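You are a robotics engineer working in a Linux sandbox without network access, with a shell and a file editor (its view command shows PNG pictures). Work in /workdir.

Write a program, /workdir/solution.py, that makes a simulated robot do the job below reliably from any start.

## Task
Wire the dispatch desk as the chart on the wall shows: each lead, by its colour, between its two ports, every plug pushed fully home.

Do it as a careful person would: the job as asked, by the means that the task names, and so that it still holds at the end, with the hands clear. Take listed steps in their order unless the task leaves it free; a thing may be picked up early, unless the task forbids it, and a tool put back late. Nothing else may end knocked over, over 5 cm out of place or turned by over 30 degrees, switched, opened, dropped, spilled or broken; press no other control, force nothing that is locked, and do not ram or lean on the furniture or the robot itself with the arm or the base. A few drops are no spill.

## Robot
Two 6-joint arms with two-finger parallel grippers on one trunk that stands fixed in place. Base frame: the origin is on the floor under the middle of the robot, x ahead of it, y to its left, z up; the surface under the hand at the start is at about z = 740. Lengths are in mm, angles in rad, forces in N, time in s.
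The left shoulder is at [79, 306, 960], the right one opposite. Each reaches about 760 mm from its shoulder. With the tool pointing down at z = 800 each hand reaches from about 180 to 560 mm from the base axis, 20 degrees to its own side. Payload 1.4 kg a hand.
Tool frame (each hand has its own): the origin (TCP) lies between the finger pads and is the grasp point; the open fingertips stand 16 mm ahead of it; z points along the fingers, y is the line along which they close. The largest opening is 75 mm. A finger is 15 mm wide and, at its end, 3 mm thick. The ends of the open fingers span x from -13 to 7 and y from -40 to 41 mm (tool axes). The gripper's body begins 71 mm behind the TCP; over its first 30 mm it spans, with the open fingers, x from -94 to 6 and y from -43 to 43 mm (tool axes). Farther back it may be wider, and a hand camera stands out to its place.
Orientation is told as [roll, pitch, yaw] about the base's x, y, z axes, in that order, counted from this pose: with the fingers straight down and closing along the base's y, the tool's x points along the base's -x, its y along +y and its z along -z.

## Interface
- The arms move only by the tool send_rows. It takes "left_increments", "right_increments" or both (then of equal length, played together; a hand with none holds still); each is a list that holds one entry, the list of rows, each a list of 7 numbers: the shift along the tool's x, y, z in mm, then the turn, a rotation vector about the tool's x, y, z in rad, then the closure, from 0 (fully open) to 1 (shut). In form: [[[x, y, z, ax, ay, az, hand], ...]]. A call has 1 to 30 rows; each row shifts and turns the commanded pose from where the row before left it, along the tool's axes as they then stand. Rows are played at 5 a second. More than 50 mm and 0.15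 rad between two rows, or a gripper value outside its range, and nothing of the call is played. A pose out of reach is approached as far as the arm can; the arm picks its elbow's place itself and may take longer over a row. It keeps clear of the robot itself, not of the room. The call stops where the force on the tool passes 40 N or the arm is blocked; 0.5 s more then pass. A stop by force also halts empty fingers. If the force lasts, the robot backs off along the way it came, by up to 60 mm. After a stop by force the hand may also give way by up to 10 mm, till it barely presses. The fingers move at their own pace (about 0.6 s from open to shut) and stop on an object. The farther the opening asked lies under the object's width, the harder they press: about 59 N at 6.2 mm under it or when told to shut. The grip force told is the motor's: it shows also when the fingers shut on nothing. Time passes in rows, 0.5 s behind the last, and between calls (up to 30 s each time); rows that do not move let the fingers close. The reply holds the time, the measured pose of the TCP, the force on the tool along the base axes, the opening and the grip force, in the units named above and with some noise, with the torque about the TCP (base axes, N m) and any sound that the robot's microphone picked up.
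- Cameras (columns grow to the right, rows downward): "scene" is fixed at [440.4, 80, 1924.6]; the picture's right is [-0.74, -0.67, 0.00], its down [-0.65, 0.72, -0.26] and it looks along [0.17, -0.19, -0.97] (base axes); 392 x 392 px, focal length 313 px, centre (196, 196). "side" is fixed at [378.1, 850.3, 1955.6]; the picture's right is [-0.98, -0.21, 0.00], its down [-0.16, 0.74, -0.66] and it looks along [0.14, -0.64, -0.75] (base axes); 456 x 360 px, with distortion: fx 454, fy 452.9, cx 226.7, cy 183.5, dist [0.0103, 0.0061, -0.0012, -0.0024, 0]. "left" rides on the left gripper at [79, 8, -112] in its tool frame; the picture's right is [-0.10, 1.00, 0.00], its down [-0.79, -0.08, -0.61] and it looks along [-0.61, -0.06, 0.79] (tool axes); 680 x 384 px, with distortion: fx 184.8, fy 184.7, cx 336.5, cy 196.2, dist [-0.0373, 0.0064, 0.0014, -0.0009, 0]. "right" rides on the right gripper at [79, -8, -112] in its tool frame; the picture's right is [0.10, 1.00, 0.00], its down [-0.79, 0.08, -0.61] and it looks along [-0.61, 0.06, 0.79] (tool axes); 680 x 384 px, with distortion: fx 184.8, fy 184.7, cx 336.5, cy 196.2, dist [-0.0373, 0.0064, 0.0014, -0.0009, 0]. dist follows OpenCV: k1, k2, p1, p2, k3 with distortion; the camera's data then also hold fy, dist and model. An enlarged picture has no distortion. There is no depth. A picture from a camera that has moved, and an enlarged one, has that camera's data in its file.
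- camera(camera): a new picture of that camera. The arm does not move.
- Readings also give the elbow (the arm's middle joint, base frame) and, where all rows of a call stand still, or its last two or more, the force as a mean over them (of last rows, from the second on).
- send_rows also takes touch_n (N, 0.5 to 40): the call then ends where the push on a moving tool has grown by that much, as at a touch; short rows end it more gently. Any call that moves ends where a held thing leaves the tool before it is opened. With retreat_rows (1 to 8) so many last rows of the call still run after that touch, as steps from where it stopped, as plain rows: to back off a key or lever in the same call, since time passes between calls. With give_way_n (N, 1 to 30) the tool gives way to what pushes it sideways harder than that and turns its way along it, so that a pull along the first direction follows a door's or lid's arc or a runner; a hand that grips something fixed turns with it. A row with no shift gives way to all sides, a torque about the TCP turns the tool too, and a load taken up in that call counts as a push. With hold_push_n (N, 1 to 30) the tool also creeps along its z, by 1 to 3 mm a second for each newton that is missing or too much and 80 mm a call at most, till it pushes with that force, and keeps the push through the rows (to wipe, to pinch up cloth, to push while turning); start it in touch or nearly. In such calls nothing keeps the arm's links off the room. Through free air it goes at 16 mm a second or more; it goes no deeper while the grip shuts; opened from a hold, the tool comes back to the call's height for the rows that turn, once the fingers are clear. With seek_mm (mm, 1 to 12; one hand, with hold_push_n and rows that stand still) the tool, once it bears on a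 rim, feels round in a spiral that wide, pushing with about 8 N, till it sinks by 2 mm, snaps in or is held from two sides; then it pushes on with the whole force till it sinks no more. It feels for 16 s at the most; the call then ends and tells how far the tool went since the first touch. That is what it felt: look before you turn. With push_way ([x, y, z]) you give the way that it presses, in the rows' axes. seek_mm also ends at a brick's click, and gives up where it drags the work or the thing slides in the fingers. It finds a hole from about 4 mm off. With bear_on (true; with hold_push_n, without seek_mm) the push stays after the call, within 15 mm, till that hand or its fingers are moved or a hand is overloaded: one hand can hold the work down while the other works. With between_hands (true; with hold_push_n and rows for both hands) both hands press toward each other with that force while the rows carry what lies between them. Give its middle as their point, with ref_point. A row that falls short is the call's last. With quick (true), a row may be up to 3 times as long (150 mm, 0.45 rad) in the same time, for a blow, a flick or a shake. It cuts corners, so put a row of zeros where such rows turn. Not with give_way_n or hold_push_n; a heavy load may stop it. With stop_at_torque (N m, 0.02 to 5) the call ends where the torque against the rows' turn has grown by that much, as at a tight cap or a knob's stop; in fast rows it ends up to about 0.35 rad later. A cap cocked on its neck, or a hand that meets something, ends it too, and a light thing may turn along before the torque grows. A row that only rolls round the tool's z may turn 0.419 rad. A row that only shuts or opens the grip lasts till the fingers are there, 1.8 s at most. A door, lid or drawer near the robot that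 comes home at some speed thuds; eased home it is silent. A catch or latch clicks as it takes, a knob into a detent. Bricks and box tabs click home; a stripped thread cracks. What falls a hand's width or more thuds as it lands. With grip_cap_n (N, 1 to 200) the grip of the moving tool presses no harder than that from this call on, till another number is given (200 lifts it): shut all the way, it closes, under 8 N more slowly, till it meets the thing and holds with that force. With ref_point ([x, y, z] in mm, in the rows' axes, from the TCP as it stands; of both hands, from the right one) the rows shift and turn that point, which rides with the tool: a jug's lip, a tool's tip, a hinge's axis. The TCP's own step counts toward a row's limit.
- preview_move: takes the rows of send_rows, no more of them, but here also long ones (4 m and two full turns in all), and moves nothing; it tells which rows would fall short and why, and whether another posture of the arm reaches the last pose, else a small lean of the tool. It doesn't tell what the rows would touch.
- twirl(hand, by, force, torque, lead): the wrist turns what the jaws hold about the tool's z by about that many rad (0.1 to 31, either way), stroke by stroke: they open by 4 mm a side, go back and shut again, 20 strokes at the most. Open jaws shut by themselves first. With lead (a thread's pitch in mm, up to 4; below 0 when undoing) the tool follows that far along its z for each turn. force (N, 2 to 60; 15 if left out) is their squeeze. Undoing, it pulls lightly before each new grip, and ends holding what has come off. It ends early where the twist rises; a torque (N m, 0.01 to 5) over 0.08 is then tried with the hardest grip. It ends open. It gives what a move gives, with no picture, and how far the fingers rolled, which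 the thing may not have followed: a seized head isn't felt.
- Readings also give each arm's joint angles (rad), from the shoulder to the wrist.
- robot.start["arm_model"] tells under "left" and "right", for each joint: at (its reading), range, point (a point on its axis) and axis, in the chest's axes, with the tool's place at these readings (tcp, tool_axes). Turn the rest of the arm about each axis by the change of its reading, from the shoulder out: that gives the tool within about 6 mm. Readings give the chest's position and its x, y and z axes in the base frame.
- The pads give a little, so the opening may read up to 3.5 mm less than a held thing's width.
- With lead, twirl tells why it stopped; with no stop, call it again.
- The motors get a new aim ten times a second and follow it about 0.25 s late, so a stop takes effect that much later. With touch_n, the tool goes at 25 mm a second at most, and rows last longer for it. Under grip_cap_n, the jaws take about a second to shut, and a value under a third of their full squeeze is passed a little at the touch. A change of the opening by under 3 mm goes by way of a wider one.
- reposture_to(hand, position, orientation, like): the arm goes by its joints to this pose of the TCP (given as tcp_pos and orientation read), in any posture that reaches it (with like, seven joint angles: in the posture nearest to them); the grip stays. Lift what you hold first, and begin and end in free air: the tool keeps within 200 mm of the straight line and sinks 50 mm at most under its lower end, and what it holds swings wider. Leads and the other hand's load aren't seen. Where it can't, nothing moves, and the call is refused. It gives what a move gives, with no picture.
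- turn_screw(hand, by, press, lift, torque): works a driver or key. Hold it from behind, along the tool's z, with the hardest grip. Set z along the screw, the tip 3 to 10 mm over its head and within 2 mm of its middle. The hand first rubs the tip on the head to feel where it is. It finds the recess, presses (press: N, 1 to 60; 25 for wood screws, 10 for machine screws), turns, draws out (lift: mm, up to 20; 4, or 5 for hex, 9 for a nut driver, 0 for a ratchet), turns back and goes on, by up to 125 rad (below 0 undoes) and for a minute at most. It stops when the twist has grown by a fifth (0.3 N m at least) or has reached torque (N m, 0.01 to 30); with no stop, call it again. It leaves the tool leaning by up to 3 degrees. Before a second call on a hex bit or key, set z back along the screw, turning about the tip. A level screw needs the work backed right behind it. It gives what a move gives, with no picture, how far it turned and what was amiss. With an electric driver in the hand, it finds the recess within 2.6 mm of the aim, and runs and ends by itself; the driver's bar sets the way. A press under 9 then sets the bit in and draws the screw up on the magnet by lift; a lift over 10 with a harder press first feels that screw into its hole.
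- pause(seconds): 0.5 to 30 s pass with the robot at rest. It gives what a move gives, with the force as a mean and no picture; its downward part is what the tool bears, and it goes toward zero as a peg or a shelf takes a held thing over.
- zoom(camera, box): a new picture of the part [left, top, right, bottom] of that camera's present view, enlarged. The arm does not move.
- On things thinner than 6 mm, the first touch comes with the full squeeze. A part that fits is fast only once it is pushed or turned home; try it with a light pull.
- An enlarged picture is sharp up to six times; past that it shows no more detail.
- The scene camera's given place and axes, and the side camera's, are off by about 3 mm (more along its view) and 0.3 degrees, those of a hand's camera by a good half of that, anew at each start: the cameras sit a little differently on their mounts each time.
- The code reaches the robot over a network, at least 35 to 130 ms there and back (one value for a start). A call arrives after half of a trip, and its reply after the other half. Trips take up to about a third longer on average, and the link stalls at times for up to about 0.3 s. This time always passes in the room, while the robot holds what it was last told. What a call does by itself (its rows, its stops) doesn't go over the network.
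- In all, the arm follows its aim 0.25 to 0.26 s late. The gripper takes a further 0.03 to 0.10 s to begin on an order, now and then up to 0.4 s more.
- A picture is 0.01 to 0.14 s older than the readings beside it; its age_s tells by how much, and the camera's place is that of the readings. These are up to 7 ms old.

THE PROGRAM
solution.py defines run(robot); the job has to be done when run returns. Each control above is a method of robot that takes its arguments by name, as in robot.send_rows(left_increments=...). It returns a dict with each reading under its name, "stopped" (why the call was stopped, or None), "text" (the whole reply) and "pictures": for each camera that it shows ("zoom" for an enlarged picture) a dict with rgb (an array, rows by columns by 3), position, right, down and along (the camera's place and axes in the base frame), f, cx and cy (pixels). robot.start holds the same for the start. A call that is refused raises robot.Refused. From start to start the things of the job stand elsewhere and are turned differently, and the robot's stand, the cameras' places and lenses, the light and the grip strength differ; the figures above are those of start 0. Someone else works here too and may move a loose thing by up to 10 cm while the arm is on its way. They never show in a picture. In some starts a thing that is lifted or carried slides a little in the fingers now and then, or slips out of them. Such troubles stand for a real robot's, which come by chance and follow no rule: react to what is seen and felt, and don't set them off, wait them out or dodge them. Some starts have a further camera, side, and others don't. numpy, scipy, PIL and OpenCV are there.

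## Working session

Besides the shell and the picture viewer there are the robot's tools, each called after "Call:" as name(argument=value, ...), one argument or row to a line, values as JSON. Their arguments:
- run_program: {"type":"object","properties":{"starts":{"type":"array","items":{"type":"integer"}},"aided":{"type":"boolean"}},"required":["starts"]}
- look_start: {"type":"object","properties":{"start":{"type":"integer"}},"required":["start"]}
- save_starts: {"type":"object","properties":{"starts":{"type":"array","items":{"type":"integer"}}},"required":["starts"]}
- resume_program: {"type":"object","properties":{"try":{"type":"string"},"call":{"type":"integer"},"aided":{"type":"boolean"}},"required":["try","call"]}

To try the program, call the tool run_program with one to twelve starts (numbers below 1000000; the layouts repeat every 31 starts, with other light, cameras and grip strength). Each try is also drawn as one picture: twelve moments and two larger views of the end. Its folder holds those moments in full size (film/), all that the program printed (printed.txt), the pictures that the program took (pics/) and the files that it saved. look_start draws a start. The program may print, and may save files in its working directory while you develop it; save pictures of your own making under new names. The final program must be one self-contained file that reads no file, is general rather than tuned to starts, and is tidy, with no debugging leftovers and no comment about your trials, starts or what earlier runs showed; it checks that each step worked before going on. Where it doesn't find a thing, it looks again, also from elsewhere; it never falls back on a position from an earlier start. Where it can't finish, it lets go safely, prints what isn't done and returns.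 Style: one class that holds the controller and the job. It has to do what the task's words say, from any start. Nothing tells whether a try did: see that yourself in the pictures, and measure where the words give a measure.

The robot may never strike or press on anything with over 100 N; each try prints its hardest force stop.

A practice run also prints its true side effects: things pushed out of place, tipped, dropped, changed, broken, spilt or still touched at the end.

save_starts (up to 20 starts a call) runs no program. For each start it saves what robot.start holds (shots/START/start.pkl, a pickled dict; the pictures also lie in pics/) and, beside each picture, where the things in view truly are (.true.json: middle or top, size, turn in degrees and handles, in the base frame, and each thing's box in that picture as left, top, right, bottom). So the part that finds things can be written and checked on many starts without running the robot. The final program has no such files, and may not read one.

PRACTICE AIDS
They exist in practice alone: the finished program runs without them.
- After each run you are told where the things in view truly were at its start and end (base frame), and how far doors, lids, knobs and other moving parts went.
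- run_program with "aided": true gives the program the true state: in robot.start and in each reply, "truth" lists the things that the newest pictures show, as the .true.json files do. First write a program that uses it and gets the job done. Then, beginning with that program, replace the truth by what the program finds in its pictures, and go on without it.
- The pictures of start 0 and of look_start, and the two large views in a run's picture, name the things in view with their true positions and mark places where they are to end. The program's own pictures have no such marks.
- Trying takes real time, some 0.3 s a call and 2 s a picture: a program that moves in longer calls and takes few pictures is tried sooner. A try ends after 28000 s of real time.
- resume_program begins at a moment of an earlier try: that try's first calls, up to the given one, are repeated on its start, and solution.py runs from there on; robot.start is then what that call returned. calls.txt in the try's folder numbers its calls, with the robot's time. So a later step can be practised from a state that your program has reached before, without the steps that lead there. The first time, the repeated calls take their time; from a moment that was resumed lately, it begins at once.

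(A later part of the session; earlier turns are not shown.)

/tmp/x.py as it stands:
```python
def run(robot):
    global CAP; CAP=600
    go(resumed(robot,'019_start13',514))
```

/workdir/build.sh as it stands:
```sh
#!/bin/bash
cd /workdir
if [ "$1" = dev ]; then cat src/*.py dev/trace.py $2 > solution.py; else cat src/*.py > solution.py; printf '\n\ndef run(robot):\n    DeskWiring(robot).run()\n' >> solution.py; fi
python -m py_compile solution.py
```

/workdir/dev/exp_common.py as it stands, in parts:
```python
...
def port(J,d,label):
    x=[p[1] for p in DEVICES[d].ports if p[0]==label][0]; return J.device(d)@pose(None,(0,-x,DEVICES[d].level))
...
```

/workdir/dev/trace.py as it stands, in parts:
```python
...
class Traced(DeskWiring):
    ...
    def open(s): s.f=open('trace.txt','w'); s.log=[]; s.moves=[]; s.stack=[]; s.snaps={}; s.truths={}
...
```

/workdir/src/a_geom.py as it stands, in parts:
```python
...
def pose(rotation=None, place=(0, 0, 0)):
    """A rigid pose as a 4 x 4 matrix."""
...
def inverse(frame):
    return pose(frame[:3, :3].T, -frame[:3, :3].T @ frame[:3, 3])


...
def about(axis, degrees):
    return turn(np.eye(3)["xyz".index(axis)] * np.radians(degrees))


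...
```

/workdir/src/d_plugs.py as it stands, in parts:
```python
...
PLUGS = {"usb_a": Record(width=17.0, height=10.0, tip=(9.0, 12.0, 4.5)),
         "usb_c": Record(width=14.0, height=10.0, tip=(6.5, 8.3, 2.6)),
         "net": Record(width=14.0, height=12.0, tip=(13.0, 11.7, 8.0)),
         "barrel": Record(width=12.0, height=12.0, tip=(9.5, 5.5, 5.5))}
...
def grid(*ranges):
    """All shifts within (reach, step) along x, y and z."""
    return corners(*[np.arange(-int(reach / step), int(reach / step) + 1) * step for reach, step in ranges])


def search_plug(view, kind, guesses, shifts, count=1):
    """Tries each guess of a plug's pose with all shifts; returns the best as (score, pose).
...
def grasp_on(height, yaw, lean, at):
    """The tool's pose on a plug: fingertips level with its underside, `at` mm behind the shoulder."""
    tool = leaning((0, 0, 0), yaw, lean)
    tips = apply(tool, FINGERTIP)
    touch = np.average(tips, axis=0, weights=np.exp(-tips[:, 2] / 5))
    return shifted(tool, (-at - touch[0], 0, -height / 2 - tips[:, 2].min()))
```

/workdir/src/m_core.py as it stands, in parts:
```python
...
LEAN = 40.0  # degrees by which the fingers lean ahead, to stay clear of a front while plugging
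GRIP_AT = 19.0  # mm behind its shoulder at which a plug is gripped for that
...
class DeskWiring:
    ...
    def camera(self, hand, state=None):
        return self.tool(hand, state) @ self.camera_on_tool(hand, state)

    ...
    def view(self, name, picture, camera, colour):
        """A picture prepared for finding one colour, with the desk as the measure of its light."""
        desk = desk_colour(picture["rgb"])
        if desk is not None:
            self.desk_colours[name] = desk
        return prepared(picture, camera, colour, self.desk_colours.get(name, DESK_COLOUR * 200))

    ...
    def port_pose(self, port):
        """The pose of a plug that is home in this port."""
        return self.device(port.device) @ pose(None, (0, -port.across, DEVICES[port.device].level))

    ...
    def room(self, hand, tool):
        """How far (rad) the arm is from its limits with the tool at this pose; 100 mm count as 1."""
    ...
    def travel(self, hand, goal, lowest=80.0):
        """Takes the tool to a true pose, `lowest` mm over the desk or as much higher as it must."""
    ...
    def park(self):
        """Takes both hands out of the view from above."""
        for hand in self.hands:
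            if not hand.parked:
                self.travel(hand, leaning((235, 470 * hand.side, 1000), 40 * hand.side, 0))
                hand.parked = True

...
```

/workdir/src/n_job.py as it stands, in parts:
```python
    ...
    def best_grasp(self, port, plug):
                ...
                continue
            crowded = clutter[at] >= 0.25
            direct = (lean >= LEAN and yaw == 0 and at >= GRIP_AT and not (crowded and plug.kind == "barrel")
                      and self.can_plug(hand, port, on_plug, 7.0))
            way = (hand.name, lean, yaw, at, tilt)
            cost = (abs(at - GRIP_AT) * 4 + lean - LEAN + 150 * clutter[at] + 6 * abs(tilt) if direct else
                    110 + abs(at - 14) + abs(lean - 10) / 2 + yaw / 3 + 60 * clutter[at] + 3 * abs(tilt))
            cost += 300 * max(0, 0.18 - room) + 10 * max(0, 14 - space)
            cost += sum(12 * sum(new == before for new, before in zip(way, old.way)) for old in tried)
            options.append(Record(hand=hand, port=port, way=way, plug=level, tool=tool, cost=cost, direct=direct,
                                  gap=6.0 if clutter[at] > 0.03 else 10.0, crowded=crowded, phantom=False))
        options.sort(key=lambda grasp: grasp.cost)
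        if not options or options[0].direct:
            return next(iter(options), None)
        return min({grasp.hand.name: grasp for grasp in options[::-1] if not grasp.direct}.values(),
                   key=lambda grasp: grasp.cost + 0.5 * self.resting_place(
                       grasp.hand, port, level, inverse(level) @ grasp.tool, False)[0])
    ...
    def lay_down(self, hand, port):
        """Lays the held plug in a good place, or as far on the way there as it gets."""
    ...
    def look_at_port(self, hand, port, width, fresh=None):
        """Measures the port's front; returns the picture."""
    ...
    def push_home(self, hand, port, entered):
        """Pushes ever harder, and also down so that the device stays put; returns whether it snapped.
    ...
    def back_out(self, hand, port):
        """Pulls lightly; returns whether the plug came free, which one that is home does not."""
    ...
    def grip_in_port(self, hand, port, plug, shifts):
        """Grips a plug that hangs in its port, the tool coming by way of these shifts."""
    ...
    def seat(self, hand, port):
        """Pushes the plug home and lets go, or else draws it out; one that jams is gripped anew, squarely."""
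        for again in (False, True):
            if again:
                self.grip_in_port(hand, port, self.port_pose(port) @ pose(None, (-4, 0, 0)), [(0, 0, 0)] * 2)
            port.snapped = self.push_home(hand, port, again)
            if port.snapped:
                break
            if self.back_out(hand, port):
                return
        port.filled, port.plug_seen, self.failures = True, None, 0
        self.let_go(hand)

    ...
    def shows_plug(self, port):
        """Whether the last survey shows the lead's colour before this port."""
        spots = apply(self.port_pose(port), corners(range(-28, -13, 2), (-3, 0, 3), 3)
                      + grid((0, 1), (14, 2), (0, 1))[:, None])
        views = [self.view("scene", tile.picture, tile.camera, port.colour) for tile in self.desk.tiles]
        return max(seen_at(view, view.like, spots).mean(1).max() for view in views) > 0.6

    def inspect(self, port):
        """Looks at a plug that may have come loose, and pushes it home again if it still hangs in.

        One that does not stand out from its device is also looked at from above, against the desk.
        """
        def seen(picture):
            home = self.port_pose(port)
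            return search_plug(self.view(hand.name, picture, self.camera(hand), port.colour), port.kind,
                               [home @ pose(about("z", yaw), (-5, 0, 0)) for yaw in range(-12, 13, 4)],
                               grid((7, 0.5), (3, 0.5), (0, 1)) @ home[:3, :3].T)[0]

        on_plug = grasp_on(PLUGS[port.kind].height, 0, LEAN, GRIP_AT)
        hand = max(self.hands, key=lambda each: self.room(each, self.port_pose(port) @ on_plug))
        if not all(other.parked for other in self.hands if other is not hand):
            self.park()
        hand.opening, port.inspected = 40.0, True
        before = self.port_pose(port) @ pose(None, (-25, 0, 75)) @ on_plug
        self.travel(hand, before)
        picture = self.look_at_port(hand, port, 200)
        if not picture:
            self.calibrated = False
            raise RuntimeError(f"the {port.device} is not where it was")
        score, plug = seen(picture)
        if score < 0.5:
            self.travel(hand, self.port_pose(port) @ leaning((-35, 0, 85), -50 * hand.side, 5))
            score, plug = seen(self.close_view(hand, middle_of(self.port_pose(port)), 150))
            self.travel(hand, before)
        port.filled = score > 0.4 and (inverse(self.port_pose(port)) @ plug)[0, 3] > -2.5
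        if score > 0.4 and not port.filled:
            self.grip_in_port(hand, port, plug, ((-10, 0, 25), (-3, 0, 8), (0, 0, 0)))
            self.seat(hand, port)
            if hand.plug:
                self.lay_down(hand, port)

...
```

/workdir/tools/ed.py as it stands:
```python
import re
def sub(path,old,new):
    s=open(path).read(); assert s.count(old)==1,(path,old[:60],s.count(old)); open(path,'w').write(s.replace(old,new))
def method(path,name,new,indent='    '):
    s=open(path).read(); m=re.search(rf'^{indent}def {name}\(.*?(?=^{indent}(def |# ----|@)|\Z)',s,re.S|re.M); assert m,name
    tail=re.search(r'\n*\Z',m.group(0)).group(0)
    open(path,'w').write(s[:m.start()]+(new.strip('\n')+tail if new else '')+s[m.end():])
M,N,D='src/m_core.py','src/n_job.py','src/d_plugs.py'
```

View /workdir/view/a.png

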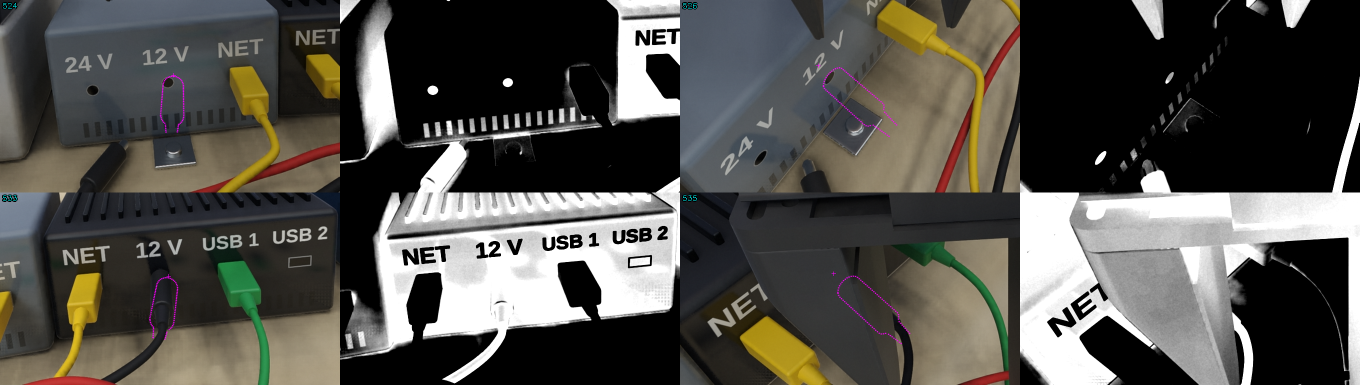

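```bash
cd /workdir && python - <<'E'
exec(open('tools/ed.py').read())
method(N,'inspect','''
    def inspect(self, port):
        """Looks closely at a plug that may have come loose, and pushes it home again if it still hangs in.

        One that shows from above but does not stand out from its device is tried with the fingers.
        """
        on_plug = grasp_on(PLUGS[port.kind].height, 0, LEAN, GRIP_AT)
        hand = max(self.hands, key=lambda each: self.room(each, self.port_pose(port) @ on_plug))
        if not all(other.parked for other in self.hands if other is not hand):
            self.park()
        hand.opening, hand.wary, port.inspected = 40.0, True, True
        self.travel(hand, self.port_pose(port) @ pose(None, (-25, 0, 75)) @ on_plug)
        picture = self.look_at_port(hand, port, 200)
        if not picture:
            self.calibrated = False
            raise RuntimeError(f"the {port.device} is not where it was")
        home = self.port_pose(port)
        score, plug = search_plug(self.view(hand.name, picture, self.camera(hand), port.colour), port.kind,
                                  [home @ pose(about("z", yaw), (-5, 0, 0)) for yaw in range(-12, 13, 4)],
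                                  grid((7, 0.5), (2, 0.5), (0, 1)) @ home[:3, :3].T)[0]
        seen = score > 0.4
        if seen and (inverse(home) @ plug)[0, 3] > -2.5:
            return
        snapped, port.snapped, port.filled = port.snapped, False, False
        if seen or self.shows_plug(port):
            self.grip_in_port(hand, port, plug if seen else home, ((-10, 0, 25), (-3, 0, 8), (0, 0, 0)))
            port.snapped = snapped
            self.seat(hand, port)
            if hand.plug:
                self.lay_down(hand, port)
''')
sub(N,'''            port.snapped = self.push_home(hand, port, again)
            if port.snapped:
                break
            if self.back_out(hand, port):
                return
''','''            if self.push_home(hand, port, again):
                port.snapped = True
            elif self.back_out(hand, port):
                port.snapped = False
                return
            if port.snapped:
                break
''')
sub(N,'cost += sum(12 * sum(new == before for new, before in zip(way, old.way)) for old in tried)','cost += sum(40 * old.phantom + 12 * sum(new == used for new, used in zip(way, old.way)) for old in tried)')
E
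./build.sh dev /tmp/x.py
```

```text
(no output)
```

Call:
resume_program(
  try="019_start13",
  call=514,
  aided=true,
)

```text
start 13: the program ran to its end; ended at 1200 s after 309 calls; force stops 0; side effects: none; picture: runs/021_start13/film.png
truly, at the start (base frame, mm): white lead middle [303.0, 3.0, 743.0]; white plug middle [293.0, 148.0, 745.0], turned 4.0 degrees; white plug middle [314.0, -141.0, 745.0], turned -176.0 degrees; red lead middle [331.0, -35.0, 743.0]; red plug middle [328.0, 141.0, 746.0], turned 1.0 degrees; red plug middle [336.0, -211.0, 746.0], turned -179.0 degrees; yellow lead middle [376.0, -10.0, 743.0]; yellow plug middle [376.0, 138.0, 746.0], turned 0.0 degrees; yellow plug middle [376.0, -157.0, 746.0], turned -180.0 degrees; black lead middle [432.0, -73.0, 744.0]; black plug middle [486.0, 105.0, 746.0], turned -14.0 degrees; black plug middle [395.0, -254.0, 746.0], turned 177.0 degrees; green lead middle [453.0, -60.0, 742.0]; green plug middle [441.0, 187.0, 745.0], turned -2.0 degrees; green plug middle [465.0, -309.0, 745.0], turned -177.0 degrees; brown order box left inner wall middle [395.0, -330.0, 741.0], turned to -0.0 degrees (shut 90.0, open 0.0)
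truly, at the end (base frame, mm): white lead middle [413.0, -101.0, 773.0]; white plug middle [498.0, -48.0, 780.0], turned -95.0 degrees; white plug middle [475.0, -171.0, 780.0], turned -90.0 degrees; red lead middle [446.0, 219.0, 766.0]; red plug middle [498.0, 295.0, 780.0], turned 87.0 degrees; red plug middle [506.0, 220.0, 780.0], turned 91.0 degrees; yellow lead middle [439.0, 136.0, 772.0]; yellow plug middle [507.0, 131.0, 780.0], turned -91.0 degrees; yellow plug middle [511.0, 81.0, 780.0], turned -97.0 degrees; black lead middle [446.0, 150.0, 774.0]; black plug middle [506.0, 175.0, 780.0], turned -88.0 degrees; black plug middle [506.0, 38.0, 779.0], turned -94.0 degrees; green lead middle [410.0, 180.0, 756.0]; green plug middle [498.0, 355.0, 780.0], turned -89.0 degrees; green plug middle [502.0, -4.0, 780.0], turned -96.0 degrees; brown order box front wall middle [325.0, -488.0, 741.0], turned to 0.0 degrees (shut 90.0, open 0.0)
truly, parts that move: brown order box left inner wall turns from 90 (shut) to 0 (open) degrees: -0 at the start, -0 to -0 on the way, -0 at the end; brown order box front wall turns from 90 (shut) to 0 (open) degrees: 0 at the start, 0 to 0 on the way, 0 at the end
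```

```bash
cd /workdir && sed -i "s/re.match(r'\\\\\[\\\\d+ \\\\d+\\\\\]   ',l)/re.match(r'\\\\[\\\\d+ \\\\d+\\\\]    ',l)/" tools/story.py; grep -n resting tools/story.py | cut -c1-100; python tools/story.py 021_start13
```

```text
21:        elif r.startswith('resting') and re.match(r'\[\d+ \d+\]    ',l): line+=' LAY'+re.sub(r'[\
021_start13
518/807 inspect green printer:.
520/812 inspect red printer:.
522/814 inspect black power:.
524/817 inspect yellow power:.
526/819 inspect yellow computer:.
528/822 inspect black computer:. w10.5 MISS HELD
552/849 inspect green computer:.
558/856 black power L 40 0 23 0 10 59 494 216 -26: h.74 d-1.5 w10.5 m0.8. m1.0. m0.9. OK
606/911 red power L 20 0 14 0 10 115 404 5 -129: h.91(p21 r-0) h.9(p20 r5) d0.8 w10.7 LAY 364 38 746 -80 0 0 l 124  d1.8
645/965 red power L 40 0 19 0 10 0 353 9 -105: h.97 d1 w10.5 m2.0. m1.9. m1.9 OK
710/1035 white scale L 20 0 14 0 10 115 312 -140 -86: h.98 d2.2 w12.8 LAY 364 -166 745 -40 0 0 l 68  d0.5
735/1078 white scale R 40 0 19 0 10 0 360 -161 -45: h.98 d-0.2 w12.8 m1.6. m1.5. m1.6. m1.6 OK
778/1137 white computer R 40 0 19 0 10 0 285 19 114: h.81 d0.6 w15.8 m1.1. m1.3. m1.6.. m1.7 OK
```

```bash
cd /workdir && ls && cat build.sh && wc -l src/*.py dev/*.py
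```

```text
__pycache__
build.sh
cache
dev
holds.pkl
old
pics
runs
shots
solution.py
src
start0
tools
view
#!/bin/bash
cd /workdir
if [ "$1" = dev ]; then cat src/*.py dev/trace.py $2 > solution.py; else cat src/*.py > solution.py; printf '\n\ndef run(robot):\n    DeskWiring(robot).run()\n' >> solution.py; fi
python -m py_compile solution.py
   130 src/a_geom.py
   209 src/b_faces.py
   119 src/c_arm.py
   372 src/d_plugs.py
   373 src/m_core.py
   829 src/n_job.py
    44 dev/exp1.py
    20 dev/exp2.py
    34 dev/exp3.py
    15 dev/exp4.py
    35 dev/exp5.py
    19 dev/exp6.py
    17 dev/exp7.py
    60 dev/exp_common.py
    71 dev/lib0.py
    95 dev/trace.py
  2442 total
```

```bash
cd /workdir && cat src/n_job.py
```

```text
    # ---- finding the devices

    def look_at_front(self, hand, names, slant):
        """Measures the first of these fronts that the hand gets near, which also teaches the filter about the arm."""
        for name, yaw in product(names, (slant, slant / 2)):
            front = apply(self.device(name), (0, 0, DEVICES[name].level))
            tool = leaning(front + about("z", yaw) @ (-115, 0, 25), yaw, 48)
            if self.room(hand, tool) > 0.08 and clearance(hand_points(hand.arm, tool, 75), self.obstacles()) > 20:
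                self.travel(hand, tool)
                picture = self.close_view(hand, front, 320)
                if name not in self.track(hand, picture):
                    self.discover(hand, picture, [name])
                return

    def find_devices(self):
        """Both hands scan the row of devices, and then look at it closely from three sides."""
        self.doubt, unseen = self.first_doubt.copy(), set(DEVICES)
        for across, hand in product((170, 300, 20, 430), self.hands):
            if unseen or across == 170:
                self.park()
                hand.opening, hand.fingers_seen = 75.0, False
                self.travel(hand, leaning((350, across * hand.side, DESK + 165), 0, 38))
                unseen -= self.discover(hand, self.close_view(hand, apply(self.tool(hand), (-45, 0, 190)), 600), DEVICES)
        for hand in sorted(self.hands, key=lambda each: each.parked):
            row = sorted(self.known, key=lambda name: -hand.side * self.device(name)[1, 3])
            for names, slant in ((row[1:] + row, 45), (row, -45), (row[::-1], -50)):
                self.look_at_front(hand, names, slant * hand.side)
            self.park()
        self.calibrated, self.registered, self.failures = True, False, 0

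    # ---- mapping the desk

    def shadows(self, camera, points):
        """The part of a grid of desk points that the obstacles hide from a camera."""
        hidden = np.zeros(points.shape[:2], np.uint8)
        for frame, low, high in self.obstacles():
            spots = cast(camera, apply(frame, corners(*zip(low, high)))) - points[0, 0]
            cv2.fillConvexPoly(hidden, cv2.convexHull(np.int32(spots[:, 1::-1].round())), 1)
        return hidden > 0

    def survey(self):
        """Maps the desk before the devices from above."""
        self.park()
        fronts = np.array([self.device(name)[:2, 3] for name in self.known])
        points = desk_points(np.round(fronts.min(0) - (310, 230)), np.round(fronts.max(0) + (60, 200)))
        scene = self.robot.start["pictures"]["scene"]
        pixels, tiles = project(scene, apply(inverse(camera_pose(scene)), points)), []
        for own in np.array_split(np.arange(points.shape[1]), 3):
            wide = slice(max(own[0] - 35, 0), own[-1] + 35)
            first, last = pixels[:, wide].min((0, 1)), pixels[:, wide].max((0, 1))
            picture = self.enlarged("scene", (first + last) / 2, len(scene["rgb"]) / (last - first).max())
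            tiles.append(Record(picture=picture, own=own, wide=wide))
        self.desk = Record(points=points, tiles=tiles)
        self.draw_map()
        if not self.registered:
            self.register()
            self.draw_map()

    def draw_map(self):
        """Marks the bare desk, its front edge, the part that is free of things and the leads on it."""
        desk, top = self.desk, np.zeros(self.desk.points.shape, np.float32)
        for tile in desk.tiles:
            desk.camera = tile.camera = shifted(camera_pose(tile.picture), (*self.state[self.scene], 0))
            view = self.view("scene", tile.picture, tile.camera, "black")
            top[:, tile.own] = seen_at(view, view.balanced, desk.points[:, tile.own])
        hidden = self.shadows(desk.camera, desk.points)
        desk.tints = np.log(blur(top, 1.0) / DESK_COLOUR + 0.01)
        desk.bare = (np.ptp(desk.tints, axis=2) < 0.1) & (np.abs(desk.tints[..., 1] + 0.3) < 0.5)
        desk.edge = desk.points[np.argmax(desk.bare.mean(1) > 0.6), 0, 0]
        desk.front = np.median([self.device(name)[0, 3] for name in self.known])
        desk.things = ndimage.maximum_filter(ndimage.uniform_filter(np.float32(desk.bare | hidden), 41) < 0.07, 45)
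        desk.free = ~ndimage.maximum_filter(hidden, 7) & ~desk.things & (desk.points[..., 0] >= desk.edge) & top.any(2)
        desk.leads = {colour: np.float32(likeness(top, colour) * desk.free) for colour in CHART}
        desk.plugs = {colour: ndimage.maximum_filter(blur(lead, 3.5) > 0.68, 7) & (lead > 0.5)
                      for colour, lead in desk.leads.items()}

    def register(self):
        """Ties the view from above to the hands' view, by the devices' fronts and the power box's sides."""
        def residual(state):
            moved = state - self.state
            return np.array([(moved[self.devices[name][:2]] - moved[self.scene]) @ normal - offset
                             for name, normal, offset in edges]) / 3

        desk, edges = self.desk, []
        sides = [(name, self.device(name), 45, ~desk.bare, (inverse(self.device(name)) @ desk.camera)[0, 3] > 0)
                 for name in sorted(self.known)]
        if "power" in self.known:
            box, (_, width, height) = self.device("power"), DEVICES["power"].size
            lid = np.median(self.on_map(desk.tints, cast(desk.camera, apply(box, corners(35, range(-40, 41), height)))), 0)
            sides += [("power", box @ flat(35, way * (width / 2 - 4), -90 * way, 0), 10,
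                       np.abs(desk.tints - lid).max(2) < 0.14, True) for way in (1, -1)]
        for name, frame, span, cover, at_top in sides:
            spots = apply(frame, corners(range(-45, 45), np.linspace(-span, span, 15), DEVICES[name].size[2] * at_top))
            profile = self.on_map(cover, cast(desk.camera, spots)).reshape(15, -1).mean(0)
            steps = np.convolve(profile, np.repeat([0.1, -0.1], 10), "valid")
            if steps.max() > 0.6:
                edges.append((name, frame[:2, 0], steps.argmax() - 35.5))
        if edges:
            self.state, self.doubt, _ = self.revised([self.scene, *self.devices.values()], residual)
        self.registered = True

    def on_map(self, image, points):
        spots = np.atleast_2d(points)[None, :, :2] - self.desk.points[0, 0, :2]
        return sample(np.float32(image), spots[..., ::-1])[0]

    def distance_map(self, colour):
        """How far each place on the desk is from all but the lead of this colour."""
        others = sum(lead for name, lead in self.desk.leads.items() if name != colour)
        return ndimage.distance_transform_edt(self.desk.free & (blur(others, 1.0) < 0.4))

    def unseated(self, colour, camera, plugs):
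        """Leaves out those of the plugs seen by a camera that are in a port."""
        seats = cast(camera, np.reshape([middle_of(self.port_pose(port)) for port in self.ports
                                         if port.filled and port.colour == colour], (-1, 3)))
        return [plug for plug in plugs if abs(heading(plug.pose)) > 40
                or (np.linalg.norm(seats - middle_of(plug.pose), axis=1) > 22).all()]

    def search_from_above(self, colour):
        """The loose plugs of a colour in the last survey's pictures."""
        plugs = []
        for tile, kind in product(self.desk.tiles, {port.kind for port in self.open_ports(colour)}):
            plugs += find_lying(self.view("scene", tile.picture, tile.camera, colour), kind,
                                self.desk.points[:, tile.wide], self.desk.free[:, tile.wide])
        return self.unseated(colour, self.desk.camera, plugs)

    def search_by_hand(self, colour):
        """Looks over the desk with the hand cameras, for plugs that are hidden from above."""
        points, plugs = self.desk.points, []
        for hand in self.hands:
            hand.opening = 75.0
            for y in np.linspace(*points[0, [0, -1], 1], 9)[1::2]:
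                if y * hand.side >= 0:
                    self.travel(hand, leaning((self.desk.front - 110, y, DESK + 190), 0, 8))
                    picture = self.close_view(hand, (self.desk.front - 120, y, DESK), 520)
                    self.track(hand, picture)
                    view = self.view(hand.name, picture, self.camera(hand), colour)
                    allowed = (points[..., 0] > self.desk.edge - 10) & ~(self.shadows(view.camera, points) | self.desk.things)
                    for kind in {port.kind for port in self.open_ports(colour)}:
                        plugs += self.unseated(colour, view.camera, find_lying(view, kind, points, allowed))
            self.park()
        return plugs

    # ---- planning

    def open_ports(self, colour):
        return [port for port in self.ports
                if port.colour == colour and not port.filled and port.device in self.known]

    def partner(self, port):
        return next(other for other in self.ports if other.colour == port.colour and other is not port)

    def lies_under(self, colour, other):
        """Whether a lead is seen in pieces that the other lead joins up."""
        def pieces(mask):
            return (np.bincount(ndimage.label(mask, np.ones((3, 3)))[0][own]) > 40).sum()

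        own = self.desk.leads[colour] > 0.3
        cover = ndimage.maximum_filter(self.desk.leads[other] > 0.3, 5) & ndimage.maximum_filter(own, 71)
        return pieces(own | cover) < pieces(own)

    def harm(self, colour, other):
        """How much wiring a lead hinders a loose one: by lifting it, dragging over it or looping over its plugs."""
        own, others = (self.desk.leads[name] + 1e-6 for name in (colour, other))
        first, second = (self.port_pose(port)[:2, 3] for port in self.ports if port.colour == colour)
        run = np.linspace(-1, 1, 41)[:, None]
        loop = (first + second + (first - second) * np.sin(run * np.pi / 2)) / 2 - (1 - run ** 2) * (140, 0)
        gap = self.on_map(ndimage.distance_transform_edt(blur(others, 3.5) < 0.65), loop).min()
        beyond = np.subtract(*(ndimage.center_of_mass(lead ** 2)[0] for lead in (others, own)))
        return 2 * self.lies_under(colour, other) + ramp(gap, 40, 10) + 0.5 * ramp(beyond, -20, 20)

    def next_lead(self):
        """A lead that is begun comes first, else the first in the order that does the least harm."""
        def cost(order):
            ports = self.open_ports(order[0])
            begun = len(ports) == 1 or any(port.plug_seen is not None for port in ports)
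            return sum(harms[pair] for pair in combinations(order, 2)) - 5 * begun + 0.6 * self.setbacks[order[0]]

        loose = [colour for colour in CHART if self.open_ports(colour) and self.setbacks[colour] < 16]
        harms = {pair: self.harm(*pair) for pair in permutations(loose, 2)}
        return min(permutations(loose), key=cost)[0] if loose else None

    def assign(self, colour, plugs):
        """Pairs a lead's open ports with the plugs that are to go into them."""
        def misfit(port, plug):
            place = middle_of(plug.pose)
            cost = 300 * (1 - plug.merit) + 0.00015 * min(abs(place[1] - self.port_pose(port)[1, 3]), 600) ** 2
            if port.plug_seen is not None:
                cost += 0.4 * min(np.linalg.norm(place - port.plug_seen) - 120, 0)
            return cost + 300 * (1 - plug.merit) * sum(same_plug(plug.pose, old.plug) for old in self.tried if old.phantom)

        options = [[(port, plug) for plug in plugs if plug.kind == port.kind] for port in self.open_ports(colour)]
        choices = [[pair] for pairs in options for pair in pairs]
        if len(options) == 2:
            choices += [[one, other] for one, other in product(*options)
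                        if not same_plug(one[1].pose, other[1].pose)]
        return min([[]] + choices, key=lambda choice: sum(misfit(*pair) - 230 for pair in choice))

    def can_plug(self, hand, port, tool_on_plug, margin):
        """Whether a hand that holds a plug like this reaches the port and stays clear of the devices."""
        home = self.port_pose(port) @ tool_on_plug
        before = self.port_pose(port) @ pose(None, (-60, 0, 25)) @ tool_on_plug
        shape = apply(home, hand_shape(16))
        return (self.room(hand, home) > 0.1 + margin / 200 and self.room(hand, before) > 0.03 + margin / 200
                and min(clearance(shape, [self.box(port.device)]), clearance(shape, self.obstacles()) + 7) > margin
                and shape[:, 2].min() > DESK + 10)

    def can_grasp(self, hand, tool):
        """The joint room of a grasp, and how near the hand comes to things on its way down."""
        room = self.room(hand, tool)
        if room >= 0.06:
            room = min(room, self.room(hand, shifted(tool, UP * HOVER)))
        if room < 0.06:
            return room, -99.0
        shape = hand_points(hand.arm, tool, 28)
        return room, clearance(np.vstack([shape + UP * rise for rise in range(0, 80, 10)]), self.obstacles())

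    def clutter(self, colour, kind, plug, at):
        """How much else lies where the fingers would grip a plug; a cable close along it counts 1, a plug more."""
        half = PLUGS[kind].width / 2
        spots = corners(np.arange(-8, 9) - at, np.arange(-half - 9, half + 9.1), 0)
        beside, spots = np.abs(spots[:, 1]) - half, apply(plug, spots)
        cables = sum(self.on_map(lead, spots) * (name != colour or np.sign(beside - 4))
                     for name, lead in self.desk.leads.items())
        plugs = sum(self.on_map(thick, spots) for name, thick in self.desk.plugs.items() if name != colour)
        weights = ramp(beside, 9, 4) * (beside > -2) / 65
        return min(2.0, ramp(cables, 0.3, 0.8) @ weights) + 8 * plugs @ weights

    def covered(self, colour, kind, plug):
        """Whether another lead runs over a plug, where it would be caught between the fingers."""
        beside = np.outer((-1, 1), np.arange(3, 9) + PLUGS[kind].width / 2).ravel()
        zones = [apply(plug, corners(range(-32, -2), across, 0)) for across in ((-3, 0, 3), beside)]
        return any(all((self.on_map(lead, zone) > 0.45).sum() >= least for zone, least in zip(zones, (4, 14)))
                   for name, lead in self.desk.leads.items() if name != colour)

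    def meets_wiring(self, colour):
        """Whether a lead touches another one that is plugged in."""
        wired = np.any([self.desk.leads[port.colour] > 0.5 for port in self.ports
                        if port.filled and port.colour != colour], axis=0)
        return (ndimage.maximum_filter(self.desk.leads[colour] > 0.5, 15) & wired).sum() > 20

    def best_grasp(self, port, plug):
        """The best way to take a plug: fit for plugging if that can be had, else for laying it aside."""
        level = lying(plug.kind, middle_of(plug.pose), heading(plug.pose))
        if self.tugged != port.colour and self.covered(port.colour, plug.kind, level):
            return None
        clutter = {at: self.clutter(port.colour, plug.kind, level, at) for at in (GRIP_AT, 23, 14, 7)}
< truncated lines 248-529 >
...seen = None

    # ---- plugging

    def tip(self, hand, port):
        """Where the held plug's tip is: how deep in the port, and how far left of it and above it."""
        return apply(inverse(self.port_pose(port)) @ self.tool(hand) @ self.held(hand),
                     (PLUGS[port.kind].tip[0], 0, 0))

    def tool_at(self, hand, port, tip):
        """The tool's pose that holds the plug square to its port, with the tip at this place."""
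        return (self.port_pose(port) @ pose(None, np.subtract(tip, (PLUGS[port.kind].tip[0], 0, 0)))
                @ inverse(self.held(hand)))

    def line_of_sight(self, hand):
        """The way from the camera to the held plug's tip, in the plug's axes, per mm of depth."""
        way = (PLUGS[hand.plug.kind].tip[0], 0, 0) - inverse(hand.plug.in_camera)[:3, 3]
        return way / way[0]

    def look_at_port(self, hand, port, width, fresh=None):
        """Measures the port's front; returns the picture."""
        picture = self.close_view(hand, apply(self.port_pose(port), (0, 0.2 * port.across, -8)), width)
        if port.device not in self.track(hand, picture, fresh) and not fresh:
            self.loosen(self.devices[port.device], (12, 12, 6))
            if port.device not in self.track(hand, picture):
                return None
        return picture

    def bring(self, hand, port, lowest):
        """Carries the plug to a place beside its port, from where the front is measured."""
        side = np.sign(apply(inverse(self.port_pose(port)), self.port_pose(self.partner(port))[:3, 3])[1])
        self.loosen(self.devices[port.device], (1, 1, 0.5))
        for tip in ((-48, 32 * side, 22), (-48, -32 * side, 36)):
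            self.travel(hand, self.tool_at(hand, port, tip), lowest)
            picture = self.look_at_port(hand, port, 240)
            if picture:
                self.measure_hold(hand, "beside the port", 1.1, picture)
                return
        self.calibrated = False
        raise RuntimeError(f"the {port.device} is not where it was")

    def off_course(self, hand, port, offset):
        """How far the tip is from the camera's line of sight to a point of the port's mouth."""
        tip = self.tip(hand, port)
        return tip - offset - tip[0] * self.line_of_sight(hand)

    def advance(self, hand, port, step, correction=(0, 0, 0)):
        """Moves the aim on by a step in the port's axes; the three big joints alone add a correction."""
        tool, way = self.tool(hand), self.port_pose(port)[:3, :3]
        change = self.angles_for(hand, shifted(tool, way @ step)) - self.angles_for(hand, tool)
        _, axes, points = arm_chain(hand.arm, joint_angles(hand.arm, tool))
        change[:3] += np.linalg.solve(np.cross(axes, tool[:3, 3] - points)[:3].T, way @ correction)
        self.ease(hand, joint_angles(hand.arm, hand.aim) + change, 4.0)

    def aim(self, hand, port, offset):
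        """Moves the tip up to the mouth of the port, and comes up anew until pictures show it on course.

        It goes along the camera's line of sight, so that an error in the plug's distance does no harm,
        and in even steps, so that the play and the friction of the joints stay taken up the same way.
        """
        def miss():
            return np.abs(self.off_course(hand, port, offset)).max()

        def glide(depth):
            for _ in range(6):
                if self.tip(hand, port)[0] < depth - 1.4:
                    self.advance(hand, port, 2.8 * self.line_of_sight(hand), -0.6 * self.off_course(hand, port, offset))

        for again in range(4):
            for depth, pace in ((-29, 12.0), (-21, 4.0), (-15, 4.0)):
                self.steer(hand, self.tool_at(hand, port, offset + depth * self.line_of_sight(hand)), pace)
                self.check_lag(hand)
            glide(-9.5)
            self.measure_hold(hand, "before the port", 1.1, self.look_at_port(hand, port, 140, port.device))
            if not self.can_plug(hand, port, inverse(self.held(hand)), -3.0):
                raise RuntimeError(f"the {port.colour} plug has slid in the fingers")
            askew = np.linalg.norm(twist_between(self.tool(hand), self.tool_at(hand, port, offset))[3:])
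            if again == 3 or (miss() < 2.8 and askew < 0.06):
                unsure = miss() > 1.2
                glide(-3.5)
                if unsure:
                    self.look_at_port(hand, port, 140, port.device)
                if miss() < 1.1 + 0.2 * again:
                    return

    def feed(self, hand, port, offset):
        """Goes on until the tip meets resistance."""
        correction = -0.6 * self.off_course(hand, port, offset)
        for depth in np.arange(self.tip(hand, port)[0], 12, 3):
            self.advance(hand, port, 3 * self.line_of_sight(hand) * (1, depth < 1.5, depth < 1.5), correction)
            correction = np.zeros(3)
            if self.tip(hand, port)[0] < depth + 0.5:
                break

    def press(self, hand, port, push, down=0.0):
        """Winds up the soft joints so that the tip pushes into the port and down, the plug staying square."""
        tool = self.tool_at(hand, port, self.tip(hand, port))
        force = self.port_pose(port)[:3, :3] @ (push, 0, -down)
        point = apply(self.held(hand), (PLUGS[port.kind].tip[0] - 2, 0, 0))
        angles = (self.angles_for(hand, tool)
                  + joint_torques(hand.arm, joint_angles(hand.arm, tool), force, point) / STIFFNESS)
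        played = self.play(hand, self.ramp_to(hand, joint_angles(hand.arm, hand.aim), angles, 40.0))
        self.check_hold(hand)
        return played

    def push_home(self, hand, port, entered):
        """Pushes ever harder, and also down so that the device stays put; returns whether it snapped.

        The push ends early where the tip slides off, the device gives way or the tip has not entered.
        """
        self.heard.discard("snap")
        depths = [self.tip(hand, port)[0]]
        for push in (5, 8, 11, 13, 15, 17, 19, 21):
            played = self.press(hand, port, push, 1.1 * (push - 5))
            depth, left, up = self.tip(hand, port)
            depths.append(depth)
            if ("snap" in self.heard or not played or abs(left) > 8 or up < -6.5
                    or depth - depths[0] - FLEX * (push - 3) > PLUGS[port.kind].tip[0] + 2
                    or (push >= 13 and not entered and depth - depths[1] < 0.15 * (push - 5))):
                break
        self.press(hand, port, 0.0)
        self.loosen(self.devices[port.device], (2, 1.5, 1))
        return "snap" in self.heard

    def back_out(self, hand, port):
        """Pulls lightly; returns whether the plug came free, which one that is home does not."""
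        first = self.tip(hand, port)[0]
        for pull in (2.0, 3.5, 5.0, 6.5, 8.0):
            self.press(hand, port, -pull, -0.7 * pull)
            if self.tip(hand, port)[0] + FLEX * pull < first - 4:
                self.command(hand, self.angles_for(hand, self.tool_at(hand, port, (-30, 0, 10))), 15.0)
                return True
        self.press(hand, port, 0.0)
        return False

    def grip_in_port(self, hand, port, plug, shifts):
        """Grips a plug that hangs in its port, the tool coming by way of these shifts."""
        on_plug = grasp_on(PLUGS[port.kind].height, 0, LEAN, GRIP_AT)
        hand.plug = None
        self.grip(hand, PLUGS[port.kind].width + 12)
        for shift in shifts:
            self.steer(hand, plug @ pose(None, shift) @ on_plug, 15.0)
        self.grip(hand, 0.0)
        hand.plug = Record(colour=port.colour, kind=port.kind, on_side=False, taken_from=plug, views={},
                           in_camera=inverse(on_plug @ self.camera_on_tool(hand)))
        self.check_hold(hand)

    def seat(self, hand, port):
        """Pushes the plug home and lets go, or else draws it out; one that jams is gripped anew, squarely."""
        for again in (False, True):
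            if again:
                self.grip_in_port(hand, port, self.port_pose(port) @ pose(None, (-4, 0, 0)), [(0, 0, 0)] * 2)
            if self.push_home(hand, port, again):
                port.snapped = True
            elif self.back_out(hand, port):
                port.snapped = False
                return
            if port.snapped:
                break
        port.filled, port.plug_seen, self.failures = True, None, 0
        self.let_go(hand)

    def plug_in(self, hand, port):
        for again in range(3):
            if again:
                self.measure_hold(hand, "drawn back", 0.9)
            offset = AIMS[port.misses % len(AIMS)]
            self.bring(hand, port, 0 if again else 75 if self.partner(port).filled or port.colour in SHORT_LEADS else 110)
            self.aim(hand, port, offset)
            self.feed(hand, port, offset)
            self.seat(hand, port)
            if port.filled:
                return
            port.misses += 1
            self.failures += 1
        raise RuntimeError(f"the {port.colour} plug did not go into the {port.device}")

    # ---- checking the plugs that are in

    def shows_plug(self, port):
        """Whether the last survey shows the lead's colour before this port."""
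        spots = apply(self.port_pose(port), corners(range(-28, -13, 2), (-3, 0, 3), 3)
                      + grid((0, 1), (14, 2), (0, 1))[:, None])
        views = [self.view("scene", tile.picture, tile.camera, port.colour) for tile in self.desk.tiles]
        return max(seen_at(view, view.like, spots).mean(1).max() for view in views) > 0.6

    def inspect(self, port):
        """Looks closely at a plug that may have come loose, and pushes it home again if it still hangs in.

        One that shows from above but does not stand out from its device is tried with the fingers.
        """
        on_plug = grasp_on(PLUGS[port.kind].height, 0, LEAN, GRIP_AT)
        hand = max(self.hands, key=lambda each: self.room(each, self.port_pose(port) @ on_plug))
        if not all(other.parked for other in self.hands if other is not hand):
            self.park()
        hand.opening, hand.wary, port.inspected = 40.0, True, True
        self.travel(hand, self.port_pose(port) @ pose(None, (-25, 0, 75)) @ on_plug)
        picture = self.look_at_port(hand, port, 200)
        if not picture:
            self.calibrated = False
            raise RuntimeError(f"the {port.device} is not where it was")
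        home = self.port_pose(port)
        score, plug = search_plug(self.view(hand.name, picture, self.camera(hand), port.colour), port.kind,
                                  [home @ pose(about("z", yaw), (-5, 0, 0)) for yaw in range(-12, 13, 4)],
                                  grid((7, 0.5), (2, 0.5), (0, 1)) @ home[:3, :3].T)[0]
        seen = score > 0.4
        if seen and (inverse(home) @ plug)[0, 3] > -2.5:
            return
        snapped, port.snapped, port.filled = port.snapped, False, False
        if seen or self.shows_plug(port):
            self.grip_in_port(hand, port, plug if seen else home, ((-10, 0, 25), (-3, 0, 8), (0, 0, 0)))
            port.snapped = snapped
            self.seat(hand, port)
            if hand.plug:
                self.lay_down(hand, port)

    def check_plugs(self):
        """Inspects the plugs that are in doubt; returns whether there were any."""
        if "pop" in self.heard:
            self.heard.discard("pop")
            self.in_doubt = [port for port in self.ports if port.filled]
        self.in_doubt = self.in_doubt or [port for port in self.ports if port.filled and not port.inspected
                                          and not (port.snapped and self.shows_plug(port))]
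        any_in_doubt = bool(self.in_doubt)
        self.in_doubt.sort(key=lambda port: self.port_pose(port)[1, 3])
        while self.in_doubt:
            self.inspect(self.in_doubt.pop())
        return any_in_doubt

    # ---- the job

    def handle(self, grasp):
        """Takes one plug, and plugs it in or lays it where it can be taken for that."""
        hand = grasp.hand
        hand.wary, self.tugged = grasp.crowded or self.meets_wiring(grasp.port.colour), None
        self.tried.append(grasp)
        port = self.take(grasp)
        try:
            if hand.plug.square and self.can_plug(hand, port, inverse(self.held(hand)), 0.0):
                self.measure_hold(hand, "lifted", 0.6)
                if self.can_plug(hand, port, inverse(self.held(hand)), 1.0):
                    self.plug_in(hand, port)
        finally:
            if hand.plug:
                self.lay_down(hand, port)

    def work_on(self, colour):
        """Brings a lead one step on: takes one of its plugs, or else tugs it to where that can be done."""
        self.setbacks[colour] += 1
        for search in (self.search_from_above, self.search_by_hand):
            pairs = self.assign(colour, search(colour))
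            ends = [middle_of(plug.pose) for _, plug in pairs if plug.merit > 0.75]
            hanging = self.overhang(colour) if len(ends) < len(self.open_ports(colour)) else None
            if hanging is not None and not (ends and self.setbacks[colour] % 3 == 0):
                return self.tug(colour, hanging)
            grasp = self.next_grasp(pairs)
            if grasp:
                return self.handle(grasp)
            if ends:
                return self.tug(colour, ends[self.setbacks[colour] % len(ends)])
        spots = find_cable(self.desk.leads[colour], self.desk.points)[0]
        if len(spots) == 0:
            raise RuntimeError(f"the {colour} lead is nowhere on the desk")
        return self.tug(colour, spots[len(spots) * (self.setbacks[colour] % 4) // 4])

    def step(self):
        """Looks at the desk and does the next thing; returns whether there was anything to do."""
        if not self.calibrated or self.failures >= 4:
            self.find_devices()
        if not self.known:
            return False
        self.survey()
        if self.check_plugs():
            return True
        colour = self.next_lead()
        if colour:
            self.work_on(colour)
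        return bool(colour)

    def attempt(self, action, *arguments):
        """Returns what an action returns, or None after telling why it did not work out."""
        try:
            return action(*arguments)
        except (RuntimeError, self.robot.Refused) as setback:
            print(f"Setback: {setback}.")
            self.failures += 1
            return None

    def run(self):
        for _ in range(80):
            busy = self.attempt(self.step)
            if busy is None:
                for hand in self.hands:
                    if not hand.parked:
                        self.attempt(self.let_go, hand)
            elif not busy:
                break
        self.attempt(self.park)
        for port in self.ports:
            if not (port.filled and port.snapped):
                print(f"Not done: the {port.colour} lead has not snapped into the {port.device}'s {port.label} port.")
```

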